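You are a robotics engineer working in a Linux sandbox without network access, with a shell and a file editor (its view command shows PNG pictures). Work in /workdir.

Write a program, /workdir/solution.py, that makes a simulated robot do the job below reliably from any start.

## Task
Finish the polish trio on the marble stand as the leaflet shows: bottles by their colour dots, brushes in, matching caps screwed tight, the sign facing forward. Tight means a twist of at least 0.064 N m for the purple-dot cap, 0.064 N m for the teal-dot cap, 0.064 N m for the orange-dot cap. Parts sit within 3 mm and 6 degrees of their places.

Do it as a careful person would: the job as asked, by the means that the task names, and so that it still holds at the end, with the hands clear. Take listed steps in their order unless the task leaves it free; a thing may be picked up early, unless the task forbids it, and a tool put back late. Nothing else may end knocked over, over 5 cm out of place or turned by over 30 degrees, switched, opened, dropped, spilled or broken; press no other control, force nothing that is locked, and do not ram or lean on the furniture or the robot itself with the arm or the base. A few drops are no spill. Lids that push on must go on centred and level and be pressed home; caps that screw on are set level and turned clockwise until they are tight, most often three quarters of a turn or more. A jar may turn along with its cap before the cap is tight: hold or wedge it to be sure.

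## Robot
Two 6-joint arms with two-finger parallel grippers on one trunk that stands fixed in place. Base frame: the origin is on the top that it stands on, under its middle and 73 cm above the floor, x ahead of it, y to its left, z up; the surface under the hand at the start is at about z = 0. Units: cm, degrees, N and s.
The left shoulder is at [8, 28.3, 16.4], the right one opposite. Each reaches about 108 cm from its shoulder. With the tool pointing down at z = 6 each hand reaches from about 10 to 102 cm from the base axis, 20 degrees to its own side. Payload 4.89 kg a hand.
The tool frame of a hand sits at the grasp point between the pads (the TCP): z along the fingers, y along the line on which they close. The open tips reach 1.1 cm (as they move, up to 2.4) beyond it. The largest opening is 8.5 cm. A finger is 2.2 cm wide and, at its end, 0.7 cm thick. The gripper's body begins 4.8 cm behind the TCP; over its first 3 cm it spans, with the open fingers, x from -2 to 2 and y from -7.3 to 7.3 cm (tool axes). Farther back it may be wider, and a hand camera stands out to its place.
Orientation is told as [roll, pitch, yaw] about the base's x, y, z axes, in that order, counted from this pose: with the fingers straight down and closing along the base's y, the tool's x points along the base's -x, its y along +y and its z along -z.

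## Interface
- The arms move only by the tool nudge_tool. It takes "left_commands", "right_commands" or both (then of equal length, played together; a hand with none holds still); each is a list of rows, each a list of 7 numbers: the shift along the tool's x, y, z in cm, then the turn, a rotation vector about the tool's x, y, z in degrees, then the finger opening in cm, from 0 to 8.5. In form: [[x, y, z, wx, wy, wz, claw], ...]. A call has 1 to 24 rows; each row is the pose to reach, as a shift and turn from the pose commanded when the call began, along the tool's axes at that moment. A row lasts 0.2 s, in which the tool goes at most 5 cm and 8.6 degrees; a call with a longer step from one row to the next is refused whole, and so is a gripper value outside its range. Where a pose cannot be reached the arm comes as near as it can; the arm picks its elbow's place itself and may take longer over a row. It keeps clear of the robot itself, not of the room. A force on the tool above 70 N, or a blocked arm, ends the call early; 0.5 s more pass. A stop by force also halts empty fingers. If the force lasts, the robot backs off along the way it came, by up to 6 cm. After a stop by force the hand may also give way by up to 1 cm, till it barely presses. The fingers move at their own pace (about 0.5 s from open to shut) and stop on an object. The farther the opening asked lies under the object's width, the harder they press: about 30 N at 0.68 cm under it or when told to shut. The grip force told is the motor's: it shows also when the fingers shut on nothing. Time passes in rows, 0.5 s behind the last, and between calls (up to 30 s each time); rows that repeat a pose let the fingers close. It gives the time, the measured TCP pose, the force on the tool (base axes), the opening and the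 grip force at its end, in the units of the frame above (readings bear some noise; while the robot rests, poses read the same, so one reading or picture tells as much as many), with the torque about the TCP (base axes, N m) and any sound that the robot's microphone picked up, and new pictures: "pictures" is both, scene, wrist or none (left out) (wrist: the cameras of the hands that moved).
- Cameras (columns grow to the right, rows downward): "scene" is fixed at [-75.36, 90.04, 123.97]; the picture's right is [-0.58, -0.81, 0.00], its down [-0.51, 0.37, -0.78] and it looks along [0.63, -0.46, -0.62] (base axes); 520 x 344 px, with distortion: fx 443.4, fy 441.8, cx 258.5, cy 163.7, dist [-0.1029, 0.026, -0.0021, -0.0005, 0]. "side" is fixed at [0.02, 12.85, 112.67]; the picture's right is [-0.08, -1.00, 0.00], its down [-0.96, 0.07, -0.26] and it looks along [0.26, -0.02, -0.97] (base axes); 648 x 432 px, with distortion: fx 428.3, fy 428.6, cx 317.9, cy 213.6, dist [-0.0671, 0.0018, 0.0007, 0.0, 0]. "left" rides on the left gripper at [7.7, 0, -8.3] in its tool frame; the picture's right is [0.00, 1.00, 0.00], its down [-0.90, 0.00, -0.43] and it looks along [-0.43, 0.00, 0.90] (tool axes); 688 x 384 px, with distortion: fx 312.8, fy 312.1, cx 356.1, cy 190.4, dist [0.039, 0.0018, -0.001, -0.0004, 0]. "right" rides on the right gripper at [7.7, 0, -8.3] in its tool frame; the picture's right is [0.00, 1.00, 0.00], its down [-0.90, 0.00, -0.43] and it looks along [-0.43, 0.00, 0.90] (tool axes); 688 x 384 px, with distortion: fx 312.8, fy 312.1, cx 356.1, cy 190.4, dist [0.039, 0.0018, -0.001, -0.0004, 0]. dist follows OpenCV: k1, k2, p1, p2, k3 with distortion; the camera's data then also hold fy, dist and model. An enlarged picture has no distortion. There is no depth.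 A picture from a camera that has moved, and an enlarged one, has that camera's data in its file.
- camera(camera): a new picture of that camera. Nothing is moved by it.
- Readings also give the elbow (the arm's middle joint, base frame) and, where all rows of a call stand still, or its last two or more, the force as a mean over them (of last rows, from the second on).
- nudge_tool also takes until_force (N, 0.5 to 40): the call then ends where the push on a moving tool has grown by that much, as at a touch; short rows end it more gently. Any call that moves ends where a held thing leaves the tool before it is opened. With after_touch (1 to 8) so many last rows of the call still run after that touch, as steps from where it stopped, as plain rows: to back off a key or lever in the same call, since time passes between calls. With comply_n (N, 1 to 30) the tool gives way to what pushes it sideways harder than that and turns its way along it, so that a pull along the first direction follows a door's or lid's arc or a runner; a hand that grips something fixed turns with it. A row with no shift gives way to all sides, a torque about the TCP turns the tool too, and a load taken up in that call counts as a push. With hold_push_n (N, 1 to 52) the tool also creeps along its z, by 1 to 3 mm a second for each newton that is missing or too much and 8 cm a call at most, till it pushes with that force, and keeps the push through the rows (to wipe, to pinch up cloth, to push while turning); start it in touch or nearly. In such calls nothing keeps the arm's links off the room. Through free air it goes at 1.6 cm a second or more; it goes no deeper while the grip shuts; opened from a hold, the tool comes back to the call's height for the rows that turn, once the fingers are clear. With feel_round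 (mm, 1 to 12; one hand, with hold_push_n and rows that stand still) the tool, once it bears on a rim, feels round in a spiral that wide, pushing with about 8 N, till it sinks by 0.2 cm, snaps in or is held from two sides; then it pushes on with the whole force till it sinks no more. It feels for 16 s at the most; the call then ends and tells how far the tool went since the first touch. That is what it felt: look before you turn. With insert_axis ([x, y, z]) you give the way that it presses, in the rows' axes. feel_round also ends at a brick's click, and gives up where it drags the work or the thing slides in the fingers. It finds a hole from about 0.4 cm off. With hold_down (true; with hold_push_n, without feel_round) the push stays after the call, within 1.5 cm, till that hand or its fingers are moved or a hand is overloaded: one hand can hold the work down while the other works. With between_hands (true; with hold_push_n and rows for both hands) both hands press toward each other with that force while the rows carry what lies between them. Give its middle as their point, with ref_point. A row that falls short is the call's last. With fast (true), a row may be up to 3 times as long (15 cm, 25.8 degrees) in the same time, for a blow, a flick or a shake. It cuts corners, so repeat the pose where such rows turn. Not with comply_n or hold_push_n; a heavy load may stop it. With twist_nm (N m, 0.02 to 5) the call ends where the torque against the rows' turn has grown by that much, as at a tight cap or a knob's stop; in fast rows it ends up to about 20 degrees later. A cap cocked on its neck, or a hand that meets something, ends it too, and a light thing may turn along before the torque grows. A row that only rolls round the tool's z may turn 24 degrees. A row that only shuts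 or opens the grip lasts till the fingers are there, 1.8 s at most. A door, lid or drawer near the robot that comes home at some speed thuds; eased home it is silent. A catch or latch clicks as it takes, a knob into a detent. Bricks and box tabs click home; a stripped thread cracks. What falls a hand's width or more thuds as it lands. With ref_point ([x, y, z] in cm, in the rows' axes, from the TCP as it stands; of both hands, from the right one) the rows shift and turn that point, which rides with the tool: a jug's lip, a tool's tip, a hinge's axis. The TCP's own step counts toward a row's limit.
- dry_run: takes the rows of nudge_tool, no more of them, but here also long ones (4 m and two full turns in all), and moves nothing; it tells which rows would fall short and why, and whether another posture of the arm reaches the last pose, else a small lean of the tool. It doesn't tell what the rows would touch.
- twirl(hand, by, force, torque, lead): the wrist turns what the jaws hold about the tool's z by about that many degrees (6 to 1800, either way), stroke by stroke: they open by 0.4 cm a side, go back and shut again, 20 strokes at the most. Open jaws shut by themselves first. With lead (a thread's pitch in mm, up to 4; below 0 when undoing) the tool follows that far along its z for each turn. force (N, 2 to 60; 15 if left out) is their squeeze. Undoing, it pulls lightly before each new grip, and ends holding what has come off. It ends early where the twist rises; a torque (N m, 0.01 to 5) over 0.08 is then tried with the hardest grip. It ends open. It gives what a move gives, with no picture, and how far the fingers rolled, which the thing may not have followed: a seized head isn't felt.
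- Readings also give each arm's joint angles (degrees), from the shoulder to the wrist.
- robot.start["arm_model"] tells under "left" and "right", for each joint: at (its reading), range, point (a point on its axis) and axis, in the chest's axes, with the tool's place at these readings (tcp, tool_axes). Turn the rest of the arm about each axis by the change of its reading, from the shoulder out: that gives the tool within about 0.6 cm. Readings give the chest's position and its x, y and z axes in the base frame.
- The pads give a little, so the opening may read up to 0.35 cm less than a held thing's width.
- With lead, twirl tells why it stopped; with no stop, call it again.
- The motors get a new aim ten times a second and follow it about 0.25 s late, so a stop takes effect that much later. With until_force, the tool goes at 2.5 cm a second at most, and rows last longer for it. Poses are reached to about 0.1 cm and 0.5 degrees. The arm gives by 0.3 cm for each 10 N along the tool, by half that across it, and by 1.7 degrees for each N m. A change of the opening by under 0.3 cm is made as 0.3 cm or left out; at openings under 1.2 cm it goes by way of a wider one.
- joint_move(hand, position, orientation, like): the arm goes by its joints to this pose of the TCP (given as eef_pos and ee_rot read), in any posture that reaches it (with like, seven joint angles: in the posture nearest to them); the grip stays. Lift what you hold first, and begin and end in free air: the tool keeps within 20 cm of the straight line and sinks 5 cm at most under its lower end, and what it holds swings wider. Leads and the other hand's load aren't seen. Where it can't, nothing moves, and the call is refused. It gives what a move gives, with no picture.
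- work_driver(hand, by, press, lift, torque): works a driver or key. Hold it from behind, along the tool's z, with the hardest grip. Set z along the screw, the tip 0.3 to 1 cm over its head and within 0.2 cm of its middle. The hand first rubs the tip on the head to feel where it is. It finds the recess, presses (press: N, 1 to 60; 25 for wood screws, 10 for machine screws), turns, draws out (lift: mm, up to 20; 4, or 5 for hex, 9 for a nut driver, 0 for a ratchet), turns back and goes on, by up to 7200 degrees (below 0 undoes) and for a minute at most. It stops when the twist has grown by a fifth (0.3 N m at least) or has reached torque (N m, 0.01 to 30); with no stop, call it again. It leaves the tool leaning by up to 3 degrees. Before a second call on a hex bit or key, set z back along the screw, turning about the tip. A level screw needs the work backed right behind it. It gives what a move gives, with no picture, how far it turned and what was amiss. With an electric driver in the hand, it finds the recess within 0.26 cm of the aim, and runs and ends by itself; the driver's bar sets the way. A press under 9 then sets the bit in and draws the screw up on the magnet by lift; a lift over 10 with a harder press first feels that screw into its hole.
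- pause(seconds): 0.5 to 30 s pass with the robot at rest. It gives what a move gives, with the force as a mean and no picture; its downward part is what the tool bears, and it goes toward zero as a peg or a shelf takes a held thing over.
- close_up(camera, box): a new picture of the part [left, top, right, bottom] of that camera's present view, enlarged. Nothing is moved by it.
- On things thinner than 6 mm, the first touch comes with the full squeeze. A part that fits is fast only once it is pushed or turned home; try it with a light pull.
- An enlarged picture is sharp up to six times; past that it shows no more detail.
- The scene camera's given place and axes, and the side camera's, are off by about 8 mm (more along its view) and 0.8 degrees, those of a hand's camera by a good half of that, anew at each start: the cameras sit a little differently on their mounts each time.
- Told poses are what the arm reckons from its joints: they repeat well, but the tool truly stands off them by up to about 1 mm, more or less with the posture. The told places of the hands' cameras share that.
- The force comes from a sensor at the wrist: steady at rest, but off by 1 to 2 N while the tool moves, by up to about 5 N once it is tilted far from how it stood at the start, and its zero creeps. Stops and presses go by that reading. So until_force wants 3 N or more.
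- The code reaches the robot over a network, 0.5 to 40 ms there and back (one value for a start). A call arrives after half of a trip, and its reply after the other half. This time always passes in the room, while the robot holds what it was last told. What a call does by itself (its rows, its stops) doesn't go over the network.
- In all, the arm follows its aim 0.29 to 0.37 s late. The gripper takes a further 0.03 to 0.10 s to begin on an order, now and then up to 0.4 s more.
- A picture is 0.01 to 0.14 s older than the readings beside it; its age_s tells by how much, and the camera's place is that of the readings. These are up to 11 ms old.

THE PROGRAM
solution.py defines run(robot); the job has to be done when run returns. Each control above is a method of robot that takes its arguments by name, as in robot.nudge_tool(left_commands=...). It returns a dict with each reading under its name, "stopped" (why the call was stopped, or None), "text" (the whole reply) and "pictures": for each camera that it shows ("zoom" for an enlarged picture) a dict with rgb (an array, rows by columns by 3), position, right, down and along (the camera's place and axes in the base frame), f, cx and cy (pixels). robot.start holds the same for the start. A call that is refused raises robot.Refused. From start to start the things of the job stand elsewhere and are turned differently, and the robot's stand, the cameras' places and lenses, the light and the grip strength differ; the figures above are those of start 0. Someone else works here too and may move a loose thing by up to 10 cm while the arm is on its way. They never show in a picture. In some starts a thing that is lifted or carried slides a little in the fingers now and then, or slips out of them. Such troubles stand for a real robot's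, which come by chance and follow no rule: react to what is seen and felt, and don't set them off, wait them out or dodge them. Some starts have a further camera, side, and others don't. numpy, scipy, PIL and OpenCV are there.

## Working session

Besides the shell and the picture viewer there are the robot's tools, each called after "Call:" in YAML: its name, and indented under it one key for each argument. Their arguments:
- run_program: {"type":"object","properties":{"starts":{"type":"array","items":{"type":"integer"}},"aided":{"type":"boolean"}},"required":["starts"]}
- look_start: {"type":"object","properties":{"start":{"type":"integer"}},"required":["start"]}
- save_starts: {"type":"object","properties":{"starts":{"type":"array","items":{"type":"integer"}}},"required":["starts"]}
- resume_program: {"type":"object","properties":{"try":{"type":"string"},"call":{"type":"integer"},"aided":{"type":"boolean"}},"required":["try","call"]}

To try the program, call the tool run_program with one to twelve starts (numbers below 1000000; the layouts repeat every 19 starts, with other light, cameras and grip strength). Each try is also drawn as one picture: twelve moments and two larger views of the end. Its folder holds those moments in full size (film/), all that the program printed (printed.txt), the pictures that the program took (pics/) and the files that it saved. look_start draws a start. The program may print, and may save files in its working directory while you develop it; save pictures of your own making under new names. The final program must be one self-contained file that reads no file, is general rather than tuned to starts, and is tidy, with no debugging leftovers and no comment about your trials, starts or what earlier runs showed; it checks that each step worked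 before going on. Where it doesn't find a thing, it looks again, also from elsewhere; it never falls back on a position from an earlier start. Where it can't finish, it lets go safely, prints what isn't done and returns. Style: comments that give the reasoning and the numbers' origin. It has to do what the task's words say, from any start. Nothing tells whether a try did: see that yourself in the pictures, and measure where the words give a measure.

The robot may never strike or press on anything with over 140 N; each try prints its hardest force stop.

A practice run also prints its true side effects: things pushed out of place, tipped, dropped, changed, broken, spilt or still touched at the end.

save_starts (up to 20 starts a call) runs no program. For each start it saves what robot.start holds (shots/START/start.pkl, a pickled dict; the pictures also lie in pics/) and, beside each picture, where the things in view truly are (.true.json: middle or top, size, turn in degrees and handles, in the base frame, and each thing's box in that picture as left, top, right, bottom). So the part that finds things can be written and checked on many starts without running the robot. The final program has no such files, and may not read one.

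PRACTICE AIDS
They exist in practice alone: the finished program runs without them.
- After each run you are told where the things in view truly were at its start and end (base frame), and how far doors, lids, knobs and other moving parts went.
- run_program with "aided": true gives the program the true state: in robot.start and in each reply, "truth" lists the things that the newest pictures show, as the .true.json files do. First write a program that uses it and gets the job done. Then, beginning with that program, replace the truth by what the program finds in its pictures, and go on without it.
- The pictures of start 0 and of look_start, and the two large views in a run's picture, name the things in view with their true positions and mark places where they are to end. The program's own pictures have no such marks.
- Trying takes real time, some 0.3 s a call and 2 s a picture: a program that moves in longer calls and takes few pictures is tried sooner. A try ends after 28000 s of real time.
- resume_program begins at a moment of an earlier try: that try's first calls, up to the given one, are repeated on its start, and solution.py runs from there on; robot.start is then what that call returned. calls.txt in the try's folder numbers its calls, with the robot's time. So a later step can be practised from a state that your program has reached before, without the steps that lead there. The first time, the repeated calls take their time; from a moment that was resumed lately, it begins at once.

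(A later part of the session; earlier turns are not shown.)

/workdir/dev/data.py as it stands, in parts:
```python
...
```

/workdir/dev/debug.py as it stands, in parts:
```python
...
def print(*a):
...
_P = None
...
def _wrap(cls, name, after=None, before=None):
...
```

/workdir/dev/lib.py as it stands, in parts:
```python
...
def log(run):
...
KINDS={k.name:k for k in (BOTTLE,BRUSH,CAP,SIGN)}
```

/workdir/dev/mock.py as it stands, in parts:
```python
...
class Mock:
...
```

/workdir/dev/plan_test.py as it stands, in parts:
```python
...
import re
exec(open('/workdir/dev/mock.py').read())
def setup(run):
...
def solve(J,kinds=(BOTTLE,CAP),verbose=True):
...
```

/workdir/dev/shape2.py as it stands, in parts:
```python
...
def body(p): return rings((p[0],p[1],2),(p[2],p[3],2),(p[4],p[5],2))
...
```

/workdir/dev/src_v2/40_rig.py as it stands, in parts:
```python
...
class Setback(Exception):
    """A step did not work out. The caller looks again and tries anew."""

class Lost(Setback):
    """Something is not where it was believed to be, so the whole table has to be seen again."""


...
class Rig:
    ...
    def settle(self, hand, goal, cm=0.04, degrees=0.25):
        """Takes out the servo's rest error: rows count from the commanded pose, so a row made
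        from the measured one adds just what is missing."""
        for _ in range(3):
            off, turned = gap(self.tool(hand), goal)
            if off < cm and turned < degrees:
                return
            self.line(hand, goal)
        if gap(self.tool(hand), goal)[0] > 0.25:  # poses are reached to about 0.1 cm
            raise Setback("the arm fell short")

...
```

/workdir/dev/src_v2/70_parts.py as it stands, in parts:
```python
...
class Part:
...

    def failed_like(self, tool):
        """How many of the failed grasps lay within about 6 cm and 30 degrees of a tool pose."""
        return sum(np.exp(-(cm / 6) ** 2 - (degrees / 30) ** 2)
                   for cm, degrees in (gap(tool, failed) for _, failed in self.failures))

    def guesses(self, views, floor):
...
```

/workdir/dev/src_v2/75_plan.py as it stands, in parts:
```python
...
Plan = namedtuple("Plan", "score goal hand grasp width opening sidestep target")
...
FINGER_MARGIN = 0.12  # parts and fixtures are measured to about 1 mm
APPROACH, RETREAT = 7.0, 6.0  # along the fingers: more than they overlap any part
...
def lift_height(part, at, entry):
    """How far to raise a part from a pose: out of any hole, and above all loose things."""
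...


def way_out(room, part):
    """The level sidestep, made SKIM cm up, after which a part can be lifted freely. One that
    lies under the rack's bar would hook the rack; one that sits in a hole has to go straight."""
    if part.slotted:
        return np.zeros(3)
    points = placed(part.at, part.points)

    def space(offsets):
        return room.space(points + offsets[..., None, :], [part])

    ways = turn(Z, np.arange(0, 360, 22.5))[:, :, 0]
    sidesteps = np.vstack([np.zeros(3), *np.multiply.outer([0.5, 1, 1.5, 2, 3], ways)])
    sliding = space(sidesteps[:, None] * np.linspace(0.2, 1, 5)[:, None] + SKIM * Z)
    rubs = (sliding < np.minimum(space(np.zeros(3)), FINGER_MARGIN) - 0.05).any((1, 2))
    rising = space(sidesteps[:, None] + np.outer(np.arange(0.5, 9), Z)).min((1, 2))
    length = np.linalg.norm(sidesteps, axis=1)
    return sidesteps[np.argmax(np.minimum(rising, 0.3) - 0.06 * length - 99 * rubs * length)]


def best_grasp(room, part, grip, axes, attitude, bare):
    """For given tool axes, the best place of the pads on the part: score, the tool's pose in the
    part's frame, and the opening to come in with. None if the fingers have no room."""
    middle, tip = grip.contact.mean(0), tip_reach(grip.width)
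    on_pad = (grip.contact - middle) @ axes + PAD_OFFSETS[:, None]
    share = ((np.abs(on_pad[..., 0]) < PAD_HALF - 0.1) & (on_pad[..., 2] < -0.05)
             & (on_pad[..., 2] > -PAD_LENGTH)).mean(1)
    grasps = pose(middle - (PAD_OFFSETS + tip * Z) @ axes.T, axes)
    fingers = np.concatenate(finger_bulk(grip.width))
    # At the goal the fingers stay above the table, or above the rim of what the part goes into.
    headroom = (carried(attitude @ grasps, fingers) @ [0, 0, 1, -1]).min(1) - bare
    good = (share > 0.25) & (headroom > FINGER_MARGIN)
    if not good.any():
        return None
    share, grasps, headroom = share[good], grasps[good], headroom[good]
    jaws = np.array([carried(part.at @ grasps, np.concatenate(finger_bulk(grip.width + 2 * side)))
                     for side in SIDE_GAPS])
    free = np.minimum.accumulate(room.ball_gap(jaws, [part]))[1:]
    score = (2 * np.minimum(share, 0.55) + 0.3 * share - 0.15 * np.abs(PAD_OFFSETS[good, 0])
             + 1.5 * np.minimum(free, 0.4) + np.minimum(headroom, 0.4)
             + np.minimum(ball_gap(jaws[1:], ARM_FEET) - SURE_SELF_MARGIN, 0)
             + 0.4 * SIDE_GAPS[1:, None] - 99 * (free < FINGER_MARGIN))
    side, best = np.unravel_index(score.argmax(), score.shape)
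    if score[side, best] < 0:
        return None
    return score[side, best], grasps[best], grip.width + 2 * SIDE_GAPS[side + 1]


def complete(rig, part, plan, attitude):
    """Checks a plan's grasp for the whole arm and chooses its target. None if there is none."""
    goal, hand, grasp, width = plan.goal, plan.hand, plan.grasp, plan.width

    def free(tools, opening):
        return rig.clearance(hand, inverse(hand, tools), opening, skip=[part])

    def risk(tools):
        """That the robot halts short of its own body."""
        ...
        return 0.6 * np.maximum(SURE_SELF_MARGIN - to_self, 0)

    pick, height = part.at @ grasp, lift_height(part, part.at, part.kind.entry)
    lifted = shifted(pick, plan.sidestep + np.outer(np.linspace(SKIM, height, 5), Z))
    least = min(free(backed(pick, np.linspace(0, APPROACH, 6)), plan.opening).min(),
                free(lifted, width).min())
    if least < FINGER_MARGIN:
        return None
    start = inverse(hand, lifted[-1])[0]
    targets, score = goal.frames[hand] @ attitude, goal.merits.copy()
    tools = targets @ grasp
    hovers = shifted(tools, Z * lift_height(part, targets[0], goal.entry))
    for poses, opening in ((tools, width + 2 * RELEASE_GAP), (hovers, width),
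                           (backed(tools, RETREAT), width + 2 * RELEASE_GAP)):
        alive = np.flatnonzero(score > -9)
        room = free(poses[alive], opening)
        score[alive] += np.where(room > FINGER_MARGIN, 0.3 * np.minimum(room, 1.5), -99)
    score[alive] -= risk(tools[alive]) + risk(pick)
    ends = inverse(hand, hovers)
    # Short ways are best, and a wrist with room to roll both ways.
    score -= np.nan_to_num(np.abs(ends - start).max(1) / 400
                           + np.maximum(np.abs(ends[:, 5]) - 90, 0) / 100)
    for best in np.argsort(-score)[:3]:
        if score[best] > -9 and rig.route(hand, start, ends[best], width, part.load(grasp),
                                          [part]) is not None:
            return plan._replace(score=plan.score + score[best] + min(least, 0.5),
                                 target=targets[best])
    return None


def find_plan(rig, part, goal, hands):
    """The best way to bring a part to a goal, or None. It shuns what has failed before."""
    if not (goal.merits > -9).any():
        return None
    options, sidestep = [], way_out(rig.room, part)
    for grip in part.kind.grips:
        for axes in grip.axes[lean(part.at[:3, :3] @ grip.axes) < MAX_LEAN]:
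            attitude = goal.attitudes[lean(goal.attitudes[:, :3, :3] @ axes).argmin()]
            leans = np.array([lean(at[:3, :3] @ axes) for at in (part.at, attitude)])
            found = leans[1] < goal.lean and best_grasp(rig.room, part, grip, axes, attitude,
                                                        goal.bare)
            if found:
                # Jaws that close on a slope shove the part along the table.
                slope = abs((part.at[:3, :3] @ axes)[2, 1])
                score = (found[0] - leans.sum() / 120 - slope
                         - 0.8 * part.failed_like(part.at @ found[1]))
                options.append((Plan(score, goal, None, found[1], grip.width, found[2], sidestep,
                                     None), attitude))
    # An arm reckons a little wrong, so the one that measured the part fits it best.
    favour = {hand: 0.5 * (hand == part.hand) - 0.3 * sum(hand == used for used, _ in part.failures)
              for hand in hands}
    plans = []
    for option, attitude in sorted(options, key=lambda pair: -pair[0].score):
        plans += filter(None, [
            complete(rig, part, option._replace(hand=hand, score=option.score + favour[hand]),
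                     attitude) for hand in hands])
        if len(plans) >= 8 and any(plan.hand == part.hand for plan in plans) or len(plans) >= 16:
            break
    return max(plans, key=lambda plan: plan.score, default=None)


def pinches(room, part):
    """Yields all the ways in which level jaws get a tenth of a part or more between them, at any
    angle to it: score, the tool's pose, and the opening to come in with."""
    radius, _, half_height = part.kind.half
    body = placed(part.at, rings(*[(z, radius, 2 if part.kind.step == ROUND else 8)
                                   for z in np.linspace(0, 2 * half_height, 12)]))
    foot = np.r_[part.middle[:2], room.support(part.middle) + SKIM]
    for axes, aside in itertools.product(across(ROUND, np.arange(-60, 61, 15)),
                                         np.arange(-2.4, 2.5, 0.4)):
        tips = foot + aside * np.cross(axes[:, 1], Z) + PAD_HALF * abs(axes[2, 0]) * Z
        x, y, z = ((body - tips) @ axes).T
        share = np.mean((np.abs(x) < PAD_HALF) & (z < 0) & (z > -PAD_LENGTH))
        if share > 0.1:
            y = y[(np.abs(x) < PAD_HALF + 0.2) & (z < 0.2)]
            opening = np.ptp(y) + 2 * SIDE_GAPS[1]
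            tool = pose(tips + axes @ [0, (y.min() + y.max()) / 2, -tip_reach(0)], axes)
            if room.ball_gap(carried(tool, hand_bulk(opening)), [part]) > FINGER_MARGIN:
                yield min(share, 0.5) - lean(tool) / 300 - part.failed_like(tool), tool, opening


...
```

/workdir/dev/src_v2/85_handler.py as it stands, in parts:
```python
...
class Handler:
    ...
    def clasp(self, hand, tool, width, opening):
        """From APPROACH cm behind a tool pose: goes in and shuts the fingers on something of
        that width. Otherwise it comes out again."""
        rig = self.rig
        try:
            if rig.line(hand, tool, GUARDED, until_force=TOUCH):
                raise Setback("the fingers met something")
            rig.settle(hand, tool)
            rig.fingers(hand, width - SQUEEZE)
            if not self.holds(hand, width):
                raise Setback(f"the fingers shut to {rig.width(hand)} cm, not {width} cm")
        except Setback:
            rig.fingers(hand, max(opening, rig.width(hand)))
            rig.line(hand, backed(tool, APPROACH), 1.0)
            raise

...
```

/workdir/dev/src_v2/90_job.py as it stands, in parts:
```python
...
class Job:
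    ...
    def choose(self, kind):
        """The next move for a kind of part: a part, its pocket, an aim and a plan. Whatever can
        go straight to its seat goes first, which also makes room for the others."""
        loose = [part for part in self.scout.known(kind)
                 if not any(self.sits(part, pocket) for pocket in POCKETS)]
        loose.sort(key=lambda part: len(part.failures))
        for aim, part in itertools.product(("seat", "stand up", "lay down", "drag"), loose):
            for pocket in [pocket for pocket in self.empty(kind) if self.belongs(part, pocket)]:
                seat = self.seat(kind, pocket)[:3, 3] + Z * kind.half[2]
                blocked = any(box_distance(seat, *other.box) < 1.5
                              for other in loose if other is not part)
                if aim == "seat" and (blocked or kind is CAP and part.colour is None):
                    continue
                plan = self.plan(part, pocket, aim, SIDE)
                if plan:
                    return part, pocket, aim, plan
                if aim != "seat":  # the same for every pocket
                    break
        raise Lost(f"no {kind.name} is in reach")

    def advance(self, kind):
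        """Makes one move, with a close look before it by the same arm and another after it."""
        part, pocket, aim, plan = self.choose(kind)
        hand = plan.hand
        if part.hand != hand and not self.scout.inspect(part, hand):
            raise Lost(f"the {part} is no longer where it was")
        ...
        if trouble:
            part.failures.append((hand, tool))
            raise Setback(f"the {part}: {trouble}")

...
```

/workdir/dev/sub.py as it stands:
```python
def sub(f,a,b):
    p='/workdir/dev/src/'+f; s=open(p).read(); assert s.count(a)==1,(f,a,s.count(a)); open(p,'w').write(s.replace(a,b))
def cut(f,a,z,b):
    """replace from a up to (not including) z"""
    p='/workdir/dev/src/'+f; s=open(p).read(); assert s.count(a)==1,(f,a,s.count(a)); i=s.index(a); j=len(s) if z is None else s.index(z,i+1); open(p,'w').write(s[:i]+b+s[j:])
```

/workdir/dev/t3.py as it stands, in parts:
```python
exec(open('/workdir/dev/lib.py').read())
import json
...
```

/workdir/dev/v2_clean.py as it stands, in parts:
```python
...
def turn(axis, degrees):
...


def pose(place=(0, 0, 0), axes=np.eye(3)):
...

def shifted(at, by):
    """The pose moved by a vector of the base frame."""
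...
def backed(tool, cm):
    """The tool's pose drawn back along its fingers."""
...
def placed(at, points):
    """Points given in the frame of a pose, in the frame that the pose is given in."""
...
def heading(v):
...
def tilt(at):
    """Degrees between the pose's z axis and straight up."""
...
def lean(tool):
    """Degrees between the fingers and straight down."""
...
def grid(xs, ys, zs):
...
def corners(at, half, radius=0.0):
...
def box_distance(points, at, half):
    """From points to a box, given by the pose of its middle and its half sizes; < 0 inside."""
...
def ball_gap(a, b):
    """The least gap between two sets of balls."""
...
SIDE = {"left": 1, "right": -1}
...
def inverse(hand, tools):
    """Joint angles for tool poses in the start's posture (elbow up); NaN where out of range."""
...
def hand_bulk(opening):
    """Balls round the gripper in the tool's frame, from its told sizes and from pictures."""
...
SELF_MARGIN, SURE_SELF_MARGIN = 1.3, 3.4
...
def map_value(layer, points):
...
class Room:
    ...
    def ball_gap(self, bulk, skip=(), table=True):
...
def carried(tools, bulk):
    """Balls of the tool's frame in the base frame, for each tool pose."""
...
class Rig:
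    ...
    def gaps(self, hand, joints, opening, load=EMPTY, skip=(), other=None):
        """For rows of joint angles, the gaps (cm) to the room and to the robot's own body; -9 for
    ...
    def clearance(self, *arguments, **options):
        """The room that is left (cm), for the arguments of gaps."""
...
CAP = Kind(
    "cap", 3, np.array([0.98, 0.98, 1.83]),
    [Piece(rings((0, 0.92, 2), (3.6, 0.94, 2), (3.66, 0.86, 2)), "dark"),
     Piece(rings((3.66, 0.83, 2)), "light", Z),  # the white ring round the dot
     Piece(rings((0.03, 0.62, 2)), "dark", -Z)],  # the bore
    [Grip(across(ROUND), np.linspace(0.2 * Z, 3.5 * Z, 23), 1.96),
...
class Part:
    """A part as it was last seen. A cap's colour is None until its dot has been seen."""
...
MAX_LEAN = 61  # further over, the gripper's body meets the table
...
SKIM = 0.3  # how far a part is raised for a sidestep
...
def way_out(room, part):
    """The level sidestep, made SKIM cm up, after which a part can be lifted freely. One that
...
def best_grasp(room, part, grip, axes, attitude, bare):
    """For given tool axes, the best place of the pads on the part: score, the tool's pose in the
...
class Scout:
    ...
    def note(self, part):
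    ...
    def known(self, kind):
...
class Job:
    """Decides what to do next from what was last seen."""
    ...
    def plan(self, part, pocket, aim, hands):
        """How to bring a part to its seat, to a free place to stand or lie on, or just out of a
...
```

```bash
cd /workdir/dev; cat > /tmp/e.py <<'EOF'
exec(open('sub.py').read())
sub('40_rig.py','''class Lost(Setback):''','''class Barred(Setback):
    """The hand did not get somewhere, and the same move would end the same way."""


class Lost(Setback):''')
sub('40_rig.py','raise Setback("the arm fell short")','raise Barred("the arm fell short")')
sub('85_handler.py','raise Setback("the fingers met something")','raise Barred("the fingers met something")')
sub('70_parts.py','''    def failed_like(self, tool):
        """How many of the failed grasps lay within about 6 cm and 30 degrees of a tool pose."""
        return sum(np.exp(-(cm / 6) ** 2 - (degrees / 30) ** 2)
                   for cm, degrees in (gap(tool, failed) for _, failed in self.failures))
''','''    def distrust(self, tool):
        """How many of the failed grasps lay within about 6 cm and 30 degrees of a tool pose. One
        failure may be chance; two rule the pose out."""
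        count = sum(np.exp(-(cm / 6) ** 2 - (degrees / 30) ** 2)
                    for cm, degrees in (gap(tool, failed) for _, failed in self.failures))
        return count if count < 1.5 else np.inf
''')
sub('75_plan.py','''            if found:
                # Jaws that close on a slope shove the part along the table.
                slope = abs((part.at[:3, :3] @ axes)[2, 1])
                score = (found[0] - leans.sum() / 120 - slope
                         - 0.8 * part.failed_like(part.at @ found[1]))
''','''            distrust = part.distrust(part.at @ found[1]) if found else np.inf
            if distrust < np.inf:
                # Jaws that close on a slope shove the part along the table.
                slope = abs((part.at[:3, :3] @ axes)[2, 1])
                score = found[0] - leans.sum() / 120 - slope - 0.8 * distrust
''')
sub('75_plan.py','''            if room.ball_gap(carried(tool, hand_bulk(opening)), [part]) > FINGER_MARGIN:
                yield min(share, 0.5) - lean(tool) / 300 - part.failed_like(tool), tool, opening
''','''            free = room.ball_gap(carried(tool, hand_bulk(opening)), [part]) > FINGER_MARGIN
            if free and part.distrust(tool) < np.inf:
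                yield min(share, 0.5) - lean(tool) / 300 - part.distrust(tool), tool, opening
''')
sub('90_job.py','''        raise Lost(f"no {kind.name} is in reach")
''','''        for part in loose:  # all that was possible may have failed: it gets another chance
            part.failures = []
        raise Lost(f"no {kind.name} is in reach")
''')
sub('90_job.py','''            part.failures.append((hand, tool))
''','''            part.failures += [(hand, tool)] * (2 if isinstance(trouble, Barred) else 1)
''')
EOF
python3 /tmp/e.py; grep -n "Barred\|failed_like" src/*.py *.py | grep -v "^v[12]"
cat >> debug.py <<'EOF'
def _choose_before(s, kind):
    _P.LOG.append(dict(tag='choose', n=_P.n, kind=kind.name, clutter=s.room.clutter.astype('f2'), stands=dict(s.scout.stands), dots=s.scout.dots,
        boxes={k: b for k, b in s.room.boxes.items() if isinstance(k, str)},
        parts=[dict(kind=p.kind.name, colour=p.colour, at=p.at, hand=p.hand, tight=p.tight, failures=list(p.failures), missed=p in s.scout.missed) for p in s.scout.parts + s.scout.missed]))
_wrap(Job, 'choose', None, _choose_before)
EOF
./build.sh debug
```

```text
src/40_rig.py:8:class Barred(Setback):
src/40_rig.py:105:            raise Barred("the arm fell short")
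src/85_handler.py:38:                raise Barred("the fingers met something")
src/90_job.py:154:            part.failures += [(hand, tool)] * (2 if isinstance(trouble, Barred) else 1)
2191 ../solution.py
```

Call:
run_program:
  starts: [1035,1027,1026]

```text
start 1035: the program ran to its end; ended at 1570 s after 642 calls; force stops 0; side effects: none; picture: runs/033_start1035/film.png
truly, at the start (base frame, cm): open polish bottle middle [28.9, 16.3, 3.3], turned -31.0 degrees; polish brush middle [33.5, -21.3, 4.4], turned -90.0 degrees; open polish bottle middle [31.5, 27.4, 1.5], turned -148.0 degrees; polish brush middle [33.5, -25.5, 4.4], turned -90.0 degrees; open polish bottle middle [13.3, 1.3, 2.7], turned -68.0 degrees; polish brush middle [33.5, -29.7, 4.4], turned -90.0 degrees; header sign middle [36.7, 15.3, 6.4], turned -100.0 degrees; purple-dot cap middle [28.1, -17.3, 1.4], turned 67.0 degrees; teal-dot cap middle [14.7, -32.3, 1.0], turned 55.0 degrees; orange-dot cap middle [27.3, -37.2, 1.0], turned -135.0 degrees; leaflet middle [54.9, -6.2, 13.3], turned -91.0 degrees; swatch stick middle [34.9, 34.8, 1.8], turned -89.0 degrees; swatch stick middle [29.1, 35.9, 1.8], turned -54.0 degrees; swatch stick middle [27.6, 34.8, 1.8], turned -91.0 degrees; bottle board middle [29.8, 16.5, 1.3], turned -100.0 degrees; leaflet middle [53.4, 56.5, 13.3], turned -90.0 degrees
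truly, at the end (base frame, cm): open polish bottle middle [25.1, 0.6, 4.1], turned -89.0 degrees; polish brush middle [25.0, 0.6, 5.3], turned -75.0 degrees; open polish bottle middle [25.1, -4.9, 4.1], turned 180.0 degrees; polish brush middle [25.1, -10.6, 5.3], turned -78.0 degrees; open polish bottle middle [25.1, -10.6, 4.1], turned -1.0 degrees; polish brush middle [25.1, -4.9, 5.3], turned -75.0 degrees; header sign middle [29.1, -5.0, 7.2], turned -90.0 degrees; purple-dot cap middle [25.1, 0.6, 7.5], turned 115.0 degrees; teal-dot cap middle [25.1, -4.9, 7.5], turned -64.0 degrees; orange-dot cap middle [25.1, -10.6, 7.5], turned -148.0 degrees
The polish trio is finished.

start 1027: the program ran to its end; ended at 1460 s after 592 calls; force stops 0; side effects: none; picture: runs/033_start1027/film.png
truly, at the start (base frame, cm): open polish bottle middle [28.6, 12.3, 3.3], turned -81.0 degrees; polish brush middle [38.5, -21.3, 4.4], turned -90.0 degrees; open polish bottle middle [26.9, 23.6, 3.3], turned -175.0 degrees; polish brush middle [38.5, -25.5, 4.4], turned -90.0 degrees; open polish bottle middle [21.7, 10.6, 3.3], turned -155.0 degrees; polish brush middle [38.5, -29.7, 4.4], turned -90.0 degrees; header sign middle [35.5, 16.4, 6.4], turned -89.0 degrees; purple-dot cap middle [35.5, -16.4, 1.3], turned 146.0 degrees; teal-dot cap middle [19.3, -17.0, 1.0], turned -96.0 degrees; orange-dot cap middle [26.6, -38.3, 1.0], turned 78.0 degrees; leaflet middle [56.6, -0.8, 13.3], turned -86.0 degrees; leaflet middle [58.4, 56.5, 13.3], turned -90.0 degrees; knurled knob middle [38.5, 47.5, 0.7], turned -90.0 degrees; brush rack middle [33.5, -25.5, 2.9], turned -90.0 degrees; marble bottle stand middle [31.0, -5.0, 1.4], turned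 -90.0 degrees; swatch stick middle [39.9, 34.8, 1.8], turned -89.0 degrees
truly, at the end (base frame, cm): open polish bottle middle [29.7, 0.7, 4.1], turned -94.0 degrees; polish brush middle [29.8, 0.7, 5.3], turned -49.0 degrees; open polish bottle middle [29.3, -4.9, 4.1], turned 175.0 degrees; polish brush middle [28.8, -10.4, 5.3], turned -59.0 degrees; open polish bottle middle [28.8, -10.4, 4.1], turned 175.0 degrees; polish brush middle [29.2, -4.9, 5.3], turned -84.0 degrees; header sign middle [33.1, -5.2, 7.2], turned -95.0 degrees; purple-dot cap middle [29.7, 0.7, 7.5], turned -54.0 degrees; teal-dot cap middle [29.3, -4.9, 7.5], turned -124.0 degrees; orange-dot cap middle [28.8, -10.4, 7.5], turned 87.0 degrees
The polish trio is finished.

start 1026: the program ran to its end; ended at 1391 s after 546 calls; force stops 0; side effects: none; picture: runs/033_start1026/film.png
truly, at the start (base frame, cm): open polish bottle middle [37.3, 9.6, 3.1], turned -32.0 degrees; polish brush middle [37.6, -21.4, 4.4], turned -87.0 degrees; open polish bottle middle [31.5, 22.3, 3.3], turned 110.0 degrees; polish brush middle [37.9, -25.6, 4.4], turned -87.0 degrees; open polish bottle middle [15.3, 12.0, 2.7], turned -84.0 degrees; polish brush middle [38.1, -29.8, 4.4], turned -87.0 degrees; header sign middle [41.1, 18.4, 6.4], turned -85.0 degrees; purple-dot cap middle [28.2, -16.2, 1.0], turned 113.0 degrees; teal-dot cap middle [26.1, -26.3, 2.5], turned -87.0 degrees; orange-dot cap middle [26.4, -39.9, 1.0], turned -130.0 degrees; leaflet middle [58.6, -7.1, 13.3], turned -88.0 degrees; swatch stick middle [39.9, 34.8, 1.8], turned -89.0 degrees; swatch stick middle [36.3, 34.8, 1.8], turned -90.0 degrees; swatch stick middle [32.6, 34.8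, 1.8], turned -91.0 degrees; swatch stick middle [29.4, 34.8, 1.8], turned -89.0 degrees; stick rest middle [31.0, 35.0, 0.8], turned -90.0 degrees
truly, at the end (base frame, cm): open polish bottle middle [30.0, 0.6, 4.1], turned -1.0 degrees; polish brush middle [30.0, 0.5, 5.3], turned -75.0 degrees; open polish bottle middle [29.9, -5.0, 4.1], turned 89.0 degrees; polish brush middle [30.0, -10.6, 5.3], turned -49.0 degrees; open polish bottle middle [29.9, -10.6, 4.1], turned -91.0 degrees; header sign middle [34.1, -5.0, 7.2], turned -90.0 degrees; purple-dot cap middle [30.0, 0.6, 7.5], turned -45.0 degrees; teal-dot cap middle [29.9, -5.0, 7.5], turned 76.0 degrees; orange-dot cap middle [29.9, -10.6, 7.5], turned -122.0 degrees
The polish trio is finished.
```

```bash
cd /workdir; grep -v "fit \|stays\|calibrate\|lowered\|twirl" runs/033_start1035/log.txt | cut -c1-210; echo; grep -v "stays\|calibrate\|lowered\|twirl" runs/033_start1027/log.txt | cut -c1-210 | tail -60
```

```text
[21 37s] survey 8
[45 85s] stand ['orange', 'teal', 'purple'] {'right': (array([26.06, -4.97,  0.  ]), np.float64(0.02)), 'left': (array([26.1 , -4.97,  0.1 ]), np.float64(-0.37))}
[45 85s] searched sign ['sign']
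[63 120s] searched bottle ['purple bottle', 'teal bottle', 'orange bottle']
[90 171s] searched cap ['cap', 'teal cap', 'cap']
[90 171s] searched brush ['brush', 'brush', 'brush']
[90 171s] choose 0.9s ('purple bottle', 1, 'seat', 'left')
[92 176s]    follow left calls=2 moved=[-0.02 -0.06] yaw -0.50 []
[92 176s] MOVE purple bottle -> seat left score=4.41 lean 0/0 open 4.9 grasp [-0.2   0.    4.33] target [25.13  0.58  1.5 ]
[113 219s] choose 0.9s ('orange bottle', -1, 'seat', 'left')
[115 223s]    follow left calls=2 moved=[0. 0.] yaw -0.50 []
[115 223s] MOVE orange bottle -> seat left score=4.34 lean 0/0 open 4.9 grasp [ 0.2  -0.    4.33] target [ 25.03 -10.62   1.5 ]
[138 267s] choose 8.8s ('teal bottle', 0, 'lay down', 'left')
[138 267s] MOVE teal bottle -> lay down left score=5.10 lean 1/0 open 4.1 grasp [-1.63  0.    2.7 ] target [11.35 -6.    1.45]
[161 327s] choose 3.6s ('teal bottle', 0, 'stand up', 'left')
[161 327s] MOVE teal bottle -> stand up left score=3.30 lean 30/60 open 4.9 grasp [-1.67  0.    3.07] target [14.  0.  0.]
[185 380s] choose 1.0s ('teal bottle', 0, 'seat', 'left')
[187 385s]    follow left calls=2 moved=[0. 0.] yaw -0.50 []
[187 385s] MOVE teal bottle -> seat left score=4.30 lean 0/0 open 4.9 grasp [ 0.2  -0.    4.33] target [25.08 -5.02  1.5 ]
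[207 433s] choose 9.2s ('brush', 0, 'seat', 'left')
[215 456s]    follow left calls=2 moved=[0. 0.] yaw -0.50 []
[215 456s] MOVE brush -> seat left score=4.71 lean 0/0 open 2.9 grasp [0.   0.   7.27] target [25.13 -5.01  2.5 ]
[241 519s] choose 9.1s ('brush', -1, 'seat', 'left')
[251 542s]    follow left calls=4 moved=[0.04 0.05] yaw -0.34 []
[251 542s] MOVE brush -> seat left score=4.74 lean 0/0 open 2.9 grasp [0.   0.   7.27] target [ 25.1 -10.5   2.5]
[274 604s] choose 9.0s ('brush', 1, 'seat', 'left')
[282 625s]    follow left calls=2 moved=[0. 0.] yaw -0.34 []
[282 625s] MOVE brush -> seat left score=4.73 lean 0/0 open 2.9 grasp [0.   0.   7.27] target [25.16  0.59  2.5 ]
[308 687s] choose 15.9s ('cap', 0, 'lay down', 'left')
[308 687s] MOVE cap -> lay down left score=5.57 lean 16/0 open 4.0 grasp [-2.29  0.    1.85] target [ 14.   -17.83   0.98]
[332 756s] choose 8.8s ('purple cap', 1, 'stand up', 'left')
[332 756s] MOVE purple cap -> stand up left score=3.39 lean 45/45 open 4.0 grasp [-1.83  0.    3.68] target [14. -4.  0.]
[354 819s] choose 1.6s ('purple cap', 1, 'seat', 'left')
[356 824s]    follow left calls=2 moved=[0. 0.] yaw -0.34 []
[356 824s] MOVE purple cap -> seat left score=4.76 lean 0/0 open 4.0 grasp [0.   0.   3.69] target [25.16  0.59  6.1 ]
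[381 915s] choose 12.4s ('teal cap', 0, 'lay down', 'left')
[381 915s] MOVE teal cap -> lay down left score=5.54 lean 15/0 open 5.7 grasp [-1.94 -0.52  1.83] target [ 25.58 -22.91   1.58]
[399 978s] choose 6.8s ('teal cap', 0, 'stand up', 'left')
[399 978s] MOVE teal cap -> stand up left score=3.17 lean 31/60 open 4.0 grasp [-1.82  0.    2.67] target [14.  2.  0.]
[423 1036s] choose 1.7s ('teal cap', 0, 'seat', 'left')
[425 1041s]    follow left calls=2 moved=[0. 0.] yaw -0.34 []
[425 1041s] MOVE teal cap -> seat left score=4.75 lean 0/0 open 4.0 grasp [0.   0.   3.69] target [25.17 -4.96  6.1 ]
[450 1134s] choose 9.2s ('cap', -1, 'lay down', 'left')
[450 1134s] MOVE cap -> lay down left score=5.65 lean 0/0 open 4.0 grasp [-2.29  0.    1.85] target [14.   -8.17  0.98]
[476 1199s] choose 4.2s ('orange cap', -1, 'stand up', 'left')
[476 1199s] MOVE orange cap -> stand up left score=3.20 lean 45/45 open 4.0 grasp [-1.83  0.    3.68] target [14.  2.  0.]
[500 1262s] choose 1.7s ('orange cap', -1, 'seat', 'left')
[502 1267s]    follow left calls=2 moved=[0. 0.] yaw -0.34 []
[502 1267s] MOVE orange cap -> seat left score=4.73 lean 0/0 open 4.0 grasp [0.   0.   3.69] target [ 25.1 -10.5   6.1]
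[533 1362s]    turn teal bottle yaw=86.1 
[533 1362s] ADJUST teal bottle by 3.6
[554 1406s]    turn teal bottle yaw=89.1 
[563 1422s]    turn orange bottle yaw=-94.8 
[563 1422s] ADJUST orange bottle by 4.5
[583 1466s]    turn orange bottle yaw=-90.6 
[591 1477s]    turn purple bottle yaw=172.7 
[591 1477s] ADJUST purple bottle by 7.0
[609 1507s]    turn purple bottle yaw=-179.9 
[609 1507s] choose 0.3s ('sign', 0, 'seat', 'left')
[617 1518s]    follow left calls=2 moved=[0. 0.] yaw -0.34 []
[617 1518s] MOVE sign -> seat left score=4.86 lean 0/0 open 2.3 grasp [0.   0.   9.13] target [29.01 -5.    1.5 ]
   [633] nudge_tool stopped: stopped in row 3 (left hand): it sank and bears again, or is held from two sides; the commanded pose is now the measured one
   [633] nudge_tool: the left tool went since the first touch: [-0.13, -0.06, -1.26]
The polish trio is finished.
[642 1570s] END cpu 238

[229 504s]    follow right calls=2 moved=[0. 0.] yaw -0.04 []
[229 504s] MOVE brush -> seat right score=4.73 lean 0/0 open 2.9 grasp [0.   0.   7.27] target [30.07  0.56  2.42]
[254 566s]    fit brush n=3 q=0.88 mid=[30.07  0.67  5.22] tilt=0 yaw=0.0 0.5s 
[254 566s] choose 3.1s ('teal cap', 0, 'stand up', 'left')
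[254 566s] MOVE teal cap -> stand up left score=3.37 lean 38/53 open 4.0 grasp [-2.05  0.    3.67] target [18.  0.  0.]
[280 635s]    fit teal cap n=3 q=0.83 mid=[18.01 -0.07  1.83] tilt=0 yaw=0.0 0.8s 
[280 635s] choose 1.4s ('teal cap', 0, 'seat', 'left')
[282 640s]    follow left calls=2 moved=[0. 0.] yaw 0.01 []
[282 640s] MOVE teal cap -> seat left score=4.75 lean 0/0 open 4.0 grasp [0.   0.   3.69] target [29.99 -5.01  5.98]
[307 728s]    fit teal cap n=3 q=0.80 mid=[29.97 -4.99  7.5 ] tilt=0 yaw=0.0 1.1s 
[307 728s] choose 3.8s ('orange cap', -1, 'stand up', 'left')
[307 728s] MOVE orange cap -> stand up left score=3.39 lean 38/52 open 4.0 grasp [-2.05  0.    3.67] target [18. -6.  0.]
[331 788s]    fit orange cap n=3 q=0.86 mid=[17.95 -6.01  1.84] tilt=0 yaw=0.0 0.9s 
[331 788s] choose 2.0s ('orange cap', -1, 'seat', 'left')
[333 794s]    follow left calls=2 moved=[0. 0.] yaw 0.01 []
[333 794s] MOVE orange cap -> seat left score=4.74 lean 0/0 open 4.0 grasp [0.   0.   3.69] target [ 30.03 -10.59   5.98]
[358 882s]    fit orange cap n=3 q=0.81 mid=[ 29.99 -10.59   7.5 ] tilt=0 yaw=0.0 1.1s 
[358 882s] choose 36.9s ('purple cap', 1, 'drag', 'left')
[358 882s] DRAG purple cap left lean 15 open 4.7 by [2.31 0.96 0.  ]
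[372 942s]    fit purple cap n=3 q=0.94 mid=[ 37.68 -15.02   0.96] tilt=90 yaw=106.6 0.9s 
[372 942s] choose 14.9s ('purple cap', 1, 'lay down', 'left')
[372 942s] MOVE purple cap -> lay down left score=5.68 lean 0/0 open 4.0 grasp [-2.29  0.    2.25] target [18.   -4.17  0.98]
[396 1014s]    fit purple cap n=3 q=0.95 mid=[18.03 -6.    1.  ] tilt=90 yaw=90.2 0.7s 
[396 1014s] choose 4.9s ('purple cap', 1, 'stand up', 'left')
[396 1014s] MOVE purple cap -> stand up left score=3.33 lean 53/38 open 4.0 grasp [-1.67  0.    4.02] target [18. -6.  0.]
[417 1074s]    fit purple cap n=3 q=0.84 mid=[17.96 -6.02  1.83] tilt=0 yaw=0.0 0.9s 
[417 1074s] choose 1.9s ('purple cap', 1, 'seat', 'left')
Trying again: the stand has been moved
[436 1108s] survey 8
[438 1111s]    follow right calls=2 moved=[ 0.04 -0.08] yaw -5.01 []
[438 1111s] stand ['orange', 'teal', 'purple'] {'right': (array([30.28, -4.96,  0.02]), np.float64(-5.01)), 'left': (array([30.25, -4.94, -0.02]), np.float64(-4.95))}
[444 1121s]    fit purple cap n=3 q=0.80 mid=[18.02 -6.05  1.9 ] tilt=0 yaw=0.0 0.9s 
[451 1134s]    fit sign n=3 q=0.92 mid=[35.54 16.4   6.33] tilt=0 yaw=1.1 0.4s 
[457 1145s]    fit purple bottle n=3 q=0.97 mid=[29.78  0.72  4.03] tilt=0 yaw=86.1 1.2s 
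[463 1154s]    fit brush n=3 q=0.87 mid=[29.79  0.63  5.22] tilt=0 yaw=0.0 0.5s 
[463 1154s] searched sign ['sign']
[463 1154s] searched bottle ['teal bottle', 'orange bottle', 'purple bottle']
[463 1154s] searched cap ['teal cap', 'orange cap', 'purple cap']
[463 1154s] searched brush ['brush', 'brush', 'brush']
[463 1154s] choose 1.9s ('purple cap', 1, 'seat', 'right')
[465 1159s]    follow right calls=2 moved=[0. 0.] yaw -5.01 []
[465 1159s] MOVE purple cap -> seat right score=4.75 lean 0/0 open 4.0 grasp [0.   0.   3.69] target [29.78  0.72  6.02]
[488 1256s]    fit purple cap n=3 q=0.84 mid=[29.72  0.74  7.53] tilt=0 yaw=0.0 1.0s 
[497 1273s]    turn teal bottle yaw=80.2 
[497 1273s] ADJUST teal bottle by 4.8
[514 1311s]    turn teal bottle yaw=86.2 
[522 1323s]    turn orange bottle yaw=-8.2 
[522 1323s] ADJUST orange bottle by 3.2
[541 1360s]    turn orange bottle yaw=-3.8 
[550 1376s]    turn purple bottle yaw=79.9 
[550 1376s] ADJUST purple bottle by 5.1
[565 1404s]    turn purple bottle yaw=86.4 
[565 1404s] choose 0.3s ('sign', 0, 'seat', 'right')
[567 1408s]    follow right calls=2 moved=[0.03 0.06] yaw -4.79 []
[567 1408s] MOVE sign -> seat right score=4.90 lean 0/0 open 2.3 grasp [0.   0.   9.13] target [33.2  -5.14  1.42]
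   [583] nudge_tool stopped: stopped in row 3 (right hand): it sank and bears again, or is held from two sides; the commanded pose is now the measured one
   [583] nudge_tool: the right tool went since the first touch: [0.01, -0.01, -1.3]
[591 1454s]    fit sign n=3 q=0.94 mid=[33.16 -5.15  7.14] tilt=0 yaw=-4.6 0.5s 
The polish trio is finished.
[592 1460s] END cpu 222
```

```bash
cd /workdir; cat > dev/state.py <<'EOF'
exec(open('/workdir/dev/lib.py').read())
exec(open('/workdir/dev/mock.py').read())
def state(run,n):
    e=[e for e in log(run) if e['tag']=='choose' and e['n']==n][-1]
    J=Job(Mock(0)); J.room.boxes.clear(); J.room.boxes.update(e['boxes']); J.room.clutter=e['clutter'].astype('f4')
    sc=J.scout; sc.stands=e['stands']; sc.dots=e['dots']
    for d in e['parts']:
        p=Part(KINDS[d['kind']],d['colour'],d['at']); p.hand=d['hand']; p.tight=d['tight']; p.failures=d['failures']; sc.note(p)
    return J
def plot(J,centre,size=16,extra=(),name='/workdir/dev/a.png'):
    s=800/size; im=np.full((800,800,3),255,np.uint8)
    px=lambda p:np.c_[400-(p[...,1]-centre[1]).ravel()*s,400-(p[...,0]-centre[0]).ravel()*s].astype(np.int32)
    g=grid(centre[0]+(400-np.arange(800))/s,centre[1]+(400-np.arange(800))/s,[0]).reshape(800,800,3)
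    im[map_value(J.room.clutter,g)<=0]=(150,200,255)
    for k,(at,half) in J.room.boxes.items():
        if half.max()<20:
            q=px(corners(at,half)[:,:3]); cv2.polylines(im,[cv2.convexHull(q)],True,(0,0,0),1); cv2.putText(im,str(k),tuple(int(v) for v in q.mean(0)),0,.4,(200,0,0))
    for pts in extra:
        for q in px(pts[...,:3]): cv2.circle(im,tuple(int(v) for v in q),2,(0,0,255),-1)
    cv2.imwrite(name,im)
EOF
cat > dev/t4.py <<'EOF'
exec(open('/workdir/dev/state.py').read())
J=state('033_start1027',358); part=[p for p in J.scout.known(CAP) if p.colour=='purple'][0]
print(part.middle,tilt(part.at),heading(part.at[:3,2]))
print('sidestep',way_out(J.room,part))
for gi,grip in enumerate(CAP.grips):
    for axes in grip.axes[lean(part.at[:3,:3]@grip.axes)<MAX_LEAN]:
        f=best_grasp(J.room,part,grip,axes,part.at,0)
        if f: print(gi,'lean %.0f'%lean(part.at[:3,:3]@axes),'%.2f'%f[0],f[2])
plot(J,part.middle)
EOF
python3 dev/t4.py; grep "fit.*cap" runs/033_start1027/log.txt | head -5
```

```text
[ 35.45 -16.32   1.24] 80.92979775475521 -120.3377611994897
sidestep [0.5 0.  0. ]
0 lean 30 1.50 2.66
0 lean 30 1.50 2.66
1 lean 9 2.29 5.66
1 lean 17 2.08 5.66
1 lean 31 1.81 5.66
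1 lean 9 2.29 5.66
1 lean 17 2.08 5.66
1 lean 31 1.81 5.66
[67 123s]    fit cap n=3 q=1.00 mid=[ 19.26 -16.98   0.97] tilt=90 yaw=83.7 0.7s 
[69 128s]    fit teal cap n=4 q=0.98 mid=[ 19.26 -16.98   0.97] tilt=91 yaw=84.0 0.8s 
[75 139s]    fit orange cap n=3 q=0.96 mid=[ 26.64 -38.23   0.96] tilt=90 yaw=-101.9 0.7s 
[81 151s]    fit cap n=3 q=0.98 mid=[ 35.45 -16.31   1.24] tilt=81 yaw=-120.7 0.8s 
[83 155s]    fit purple cap n=4 q=0.95 mid=[ 35.45 -16.32   1.24] tilt=81 yaw=-120.3 0.9s 
```

View /workdir/dev/a.png

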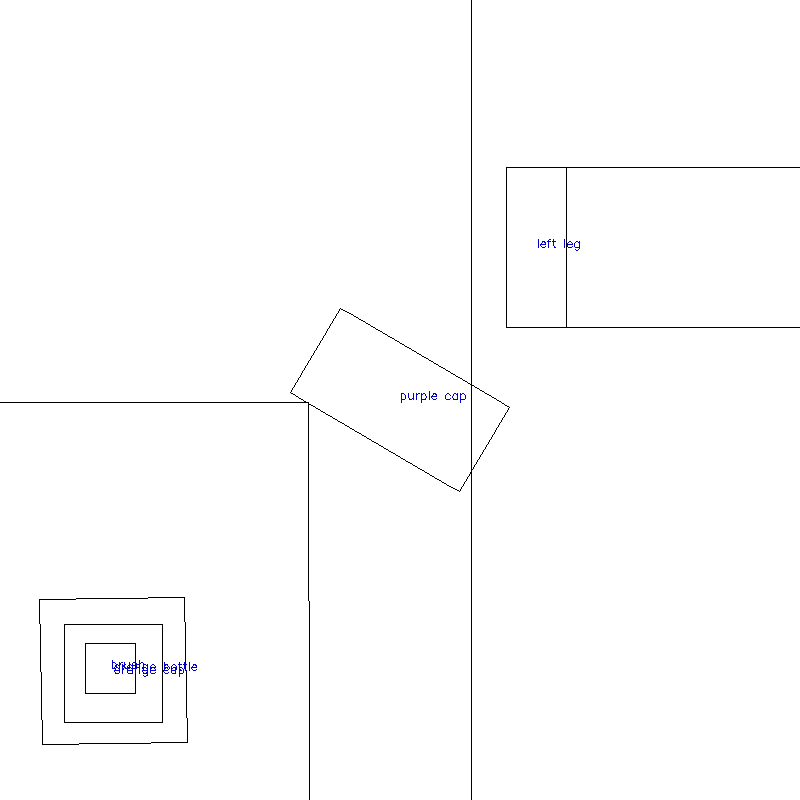

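```bash
cd /workdir; cat > dev/t4.py <<'EOF'
exec(open('/workdir/dev/state.py').read())
J=state('033_start1027',358); part=[p for p in J.scout.known(CAP) if p.colour=='purple'][0]
rig=J.rig; side=way_out(J.room,part)
for gi,grip in enumerate(CAP.grips):
    for axes in grip.axes[lean(part.at[:3,:3]@grip.axes)<MAX_LEAN]:
        f=best_grasp(J.room,part,grip,axes,part.at,0)
        if f:
            pick=part.at@f[1]
            print(gi,'lean %.0f'%lean(pick),'x',pick[:3,0],'z',pick[:3,2],'%.2f'%f[0],f[2])
            lifted=shifted(pick,side+np.outer(np.linspace(SKIM,8,5),Z))
            for hand in SIDE:
                print('   ',hand,rig.clearance(hand,inverse(hand,backed(pick,np.linspace(0,7,6))),f[2],skip=[part]),rig.clearance(hand,inverse(hand,lifted),grip.width,skip=[part]))
            for nm,tl,op in (('in',backed(pick,np.linspace(0,7,6)),f[2]),('up',lifted,grip.width)):
                B=carried(tl,hand_bulk(op)).reshape(-1,4)
                print('   ',nm,{str(k):round(float((box_distance(B[:,:3],*b)-B[:,3]).min()),2) for k,b in J.room.boxes.items() if k is not part and (box_distance(B[:,:3],*b)-B[:,3]).min()<.3})
EOF
python3 dev/t4.py
```

```text
0 lean 30 x [0.39 0.92 0.07] z [ 0.48 -0.14 -0.87] 1.50 2.66
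    left [0.12 0.25 0.22 1.14 1.25 1.35] [0.07 0.07 0.41 2.07 3.1 ]
    right [0.12 0.25 0.22 1.14 1.25 1.35] [0.07 0.07 0.41 2.07 3.1 ]
    in {'stand': 0.16, 'left leg': 0.13}
    up {'rack bar': 0.15, 'left leg': 0.07}
0 lean 30 x [-0.39 -0.92 -0.07] z [ 0.48 -0.14 -0.87] 1.50 2.66
    left [0.12 0.25 0.22 1.14 1.25 1.35] [0.07 0.07 0.41 2.07 3.1 ]
    right [0.12 0.25 0.22 1.14 1.25 1.35] [0.07 0.07 0.41 2.07 2.74]
    in {'stand': 0.16, 'left leg': 0.13}
    up {'rack bar': 0.15, 'left leg': 0.07}
1 lean 9 x [-0.86  0.51 -0.  ] z [-0.08 -0.14 -0.99] 2.29 5.66
    left [0.55 0.95 1.24 1.24 1.71 2.86] [-0.05  0.42  0.55  1.48  3.33]
    right [0.55 0.95 1.24 1.24 1.71 2.86] [-0.05  0.42  0.55  1.48  3.33]
    in {}
    up {'rack bar': -0.05, 'left leg': -0.05}
1 lean 17 x [-0.85  0.45 -0.26] z [ 0.15 -0.26 -0.95] 2.08 5.66
    left [-0.01  0.9   1.    1.89  2.71  3.87] [-0.09  0.19  0.2   1.97  3.82]
    right [-0.01  0.9   1.    1.89  2.71  3.87] [-0.09  0.19  0.2   1.97  3.82]
    in {'orange cap': -0.01}
    up {'rack bar': 0.2, 'left leg': 0.19, 'orange cap': -0.09}
1 lean 31 x [-0.79  0.37 -0.49] z [ 0.36 -0.37 -0.86] 1.81 5.66
    left [-0.8   0.15  0.41  1.24  2.09  1.85] [-0.37 -0.17  0.35  1.97  3.63]
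    right [-0.8   0.15  0.41  1.24  2.09  1.85] [-0.37 -0.17  0.35  1.97  3.63]
    in {'orange cap': -0.8}
    up {'rack bar': 0.26, 'left leg': -0.17, 'orange cap': -0.37}
1 lean 9 x [ 0.86 -0.51  0.  ] z [-0.08 -0.14 -0.99] 2.29 5.66
    left [0.55 0.95 1.24 1.24 1.71 2.86] [-0.05  0.42  0.55  1.48  3.33]
    right [0.55 0.95 1.24 1.24 1.71 2.86] [-0.05  0.42  0.55  1.48  3.33]
    in {}
    up {'rack bar': -0.05, 'left leg': -0.05}
1 lean 17 x [ 0.85 -0.45  0.26] z [ 0.15 -0.26 -0.95] 2.08 5.66
    left [0.07 0.9  1.   1.89 2.71 3.87] [0.19 0.19 0.2  1.97 3.82]
    right [0.07 0.9  1.   1.89 2.71 3.87] [0.19 0.19 0.2  1.97 3.82]
    in {'orange cap': 0.07}
    up {'rack bar': 0.2, 'left leg': 0.19}
1 lean 31 x [ 0.79 -0.37  0.49] z [ 0.36 -0.37 -0.86] 1.81 5.66
    left [-1.93 -0.64  0.41  1.24  2.09  1.85] [-1.7  -0.17  0.35  1.97  3.63]
    right [-1.93 -0.64  0.41  1.24  2.09  1.85] [-1.7  -0.17  0.35  1.97  3.63]
    in {'brush': -0.65, 'orange cap': -1.93}
    up {'rack bar': 0.26, 'left leg': -0.17, 'brush': -0.52, 'orange cap': -1.7}
```

```bash
cd /workdir/dev; cat > /tmp/e.py <<'EOF'
exec(open('sub.py').read())
cut('75_plan.py','def way_out(room, part):','def best_grasp(','''def ways_out(room, part):
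    """The level sidesteps, made SKIM cm up, after which a part can be lifted freely: the best one,
    then the shorter ones that bring it no nearer to anything than it is. A part under the rack's
    bar would hook the rack; one that sits in a hole has to go straight."""
    if part.slotted:
        return np.zeros((1, 3))
    points = placed(part.at, part.points)

    def space(offsets):
        return room.space(points + offsets[..., None, :], [part])

    ways = turn(Z, np.arange(0, 360, 22.5))[:, :, 0]
    sidesteps = np.vstack([np.zeros(3), *np.multiply.outer([0.5, 1, 1.5, 2, 3], ways)])
    sliding = space(sidesteps[:, None] * np.linspace(0.2, 1, 5)[:, None] + SKIM * Z)
    rising = space(sidesteps[:, None] + np.outer(np.arange(0.5, 9, 0.5), Z))
    least = np.minimum(space(np.zeros(3)), FINGER_MARGIN) - 0.05
    rubs, catches = (sliding < least).any((1, 2)), (rising < least).any((1, 2))
    length = np.linalg.norm(sidesteps, axis=1)
    score = np.minimum(rising.min((1, 2)), 0.3) - 0.06 * length - 99 * rubs * length
    best, *rest = np.argsort(-score)
    harmless = ~rubs & ~catches & (length < length[best] + 0.1)
    return sidesteps[[best] + [other for other in rest if harmless[other]]]


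''')
cut('75_plan.py','def complete(rig, part, plan, attitude):','    start = inverse(hand, lifted[-1])[0]','''def complete(rig, part, plan, attitude, sidesteps):
    """Checks a plan's grasp for the whole arm, and chooses its sidestep and its target. None if
    there is none."""
    goal, hand, grasp, width = plan.goal, plan.hand, plan.grasp, plan.width

    def free(tools, opening):
        return rig.clearance(hand, inverse(hand, tools), opening, skip=[part])

    def risk(tools):
        """That the robot halts short of its own body."""
        to_self = rig.gaps(hand, inverse(hand, tools), plan.opening)[1]
        return 0.6 * np.maximum(SURE_SELF_MARGIN - to_self, 0)

    pick, height = part.at @ grasp, lift_height(part, part.at, part.kind.entry)
    way_in = free(backed(pick, np.linspace(0, APPROACH, 6)), plan.opening).min()
    if way_in < FINGER_MARGIN:
        return None
    for sidestep in sidesteps:
        lifted = shifted(pick, sidestep + np.outer(np.linspace(SKIM, height, 5), Z))
        way_out = free(lifted, width).min()
        if way_out >= FINGER_MARGIN:
            break
    else:
        return None
''')
sub('75_plan.py','''            return plan._replace(score=plan.score + score[best] + min(least, 0.5),
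                                 target=targets[best])''','''            return plan._replace(score=plan.score + score[best] + min(way_in, way_out, 0.5),
                                 sidestep=sidestep, target=targets[best])''')
sub('75_plan.py','options, sidestep = [], way_out(rig.room, part)','options, sidesteps = [], ways_out(rig.room, part)')
sub('75_plan.py','''                options.append((Plan(score, goal, None, found[1], grip.width, found[2], sidestep,
                                     None), attitude))''','''                options.append((Plan(score, goal, None, found[1], grip.width, found[2], None, None),
                                attitude))''')
sub('75_plan.py','''                     attitude) for hand in hands])''','''                     attitude, sidesteps) for hand in hands])''')
EOF
python3 /tmp/e.py; cd ..; cat > dev/t4.py <<'EOF'
__name__='x'
exec(open('/workdir/dev/plan_test.py').read())
exec(open('/workdir/dev/state.py').read())
J=state('033_start1027',358); part=[p for p in J.scout.known(CAP) if p.colour=='purple'][0]
print(ways_out(J.room,part))
print(solve(J,(CAP,)))
EOF
python3 dev/t4.py
```

```text
[[ 0.5   0.    0.  ]
 [ 0.46  0.19  0.  ]
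 [ 0.35  0.35  0.  ]
 [ 0.46 -0.19  0.  ]
 [ 0.19  0.46  0.  ]
 [ 0.    0.    0.  ]
 [ 0.    0.5   0.  ]]
['capp:lay l 9/0 o2.0 side0.5 17s', 'capp:stanl 38/53 o2.0 4s', 'capp:seatl 0/0 o2.0 2s']
```

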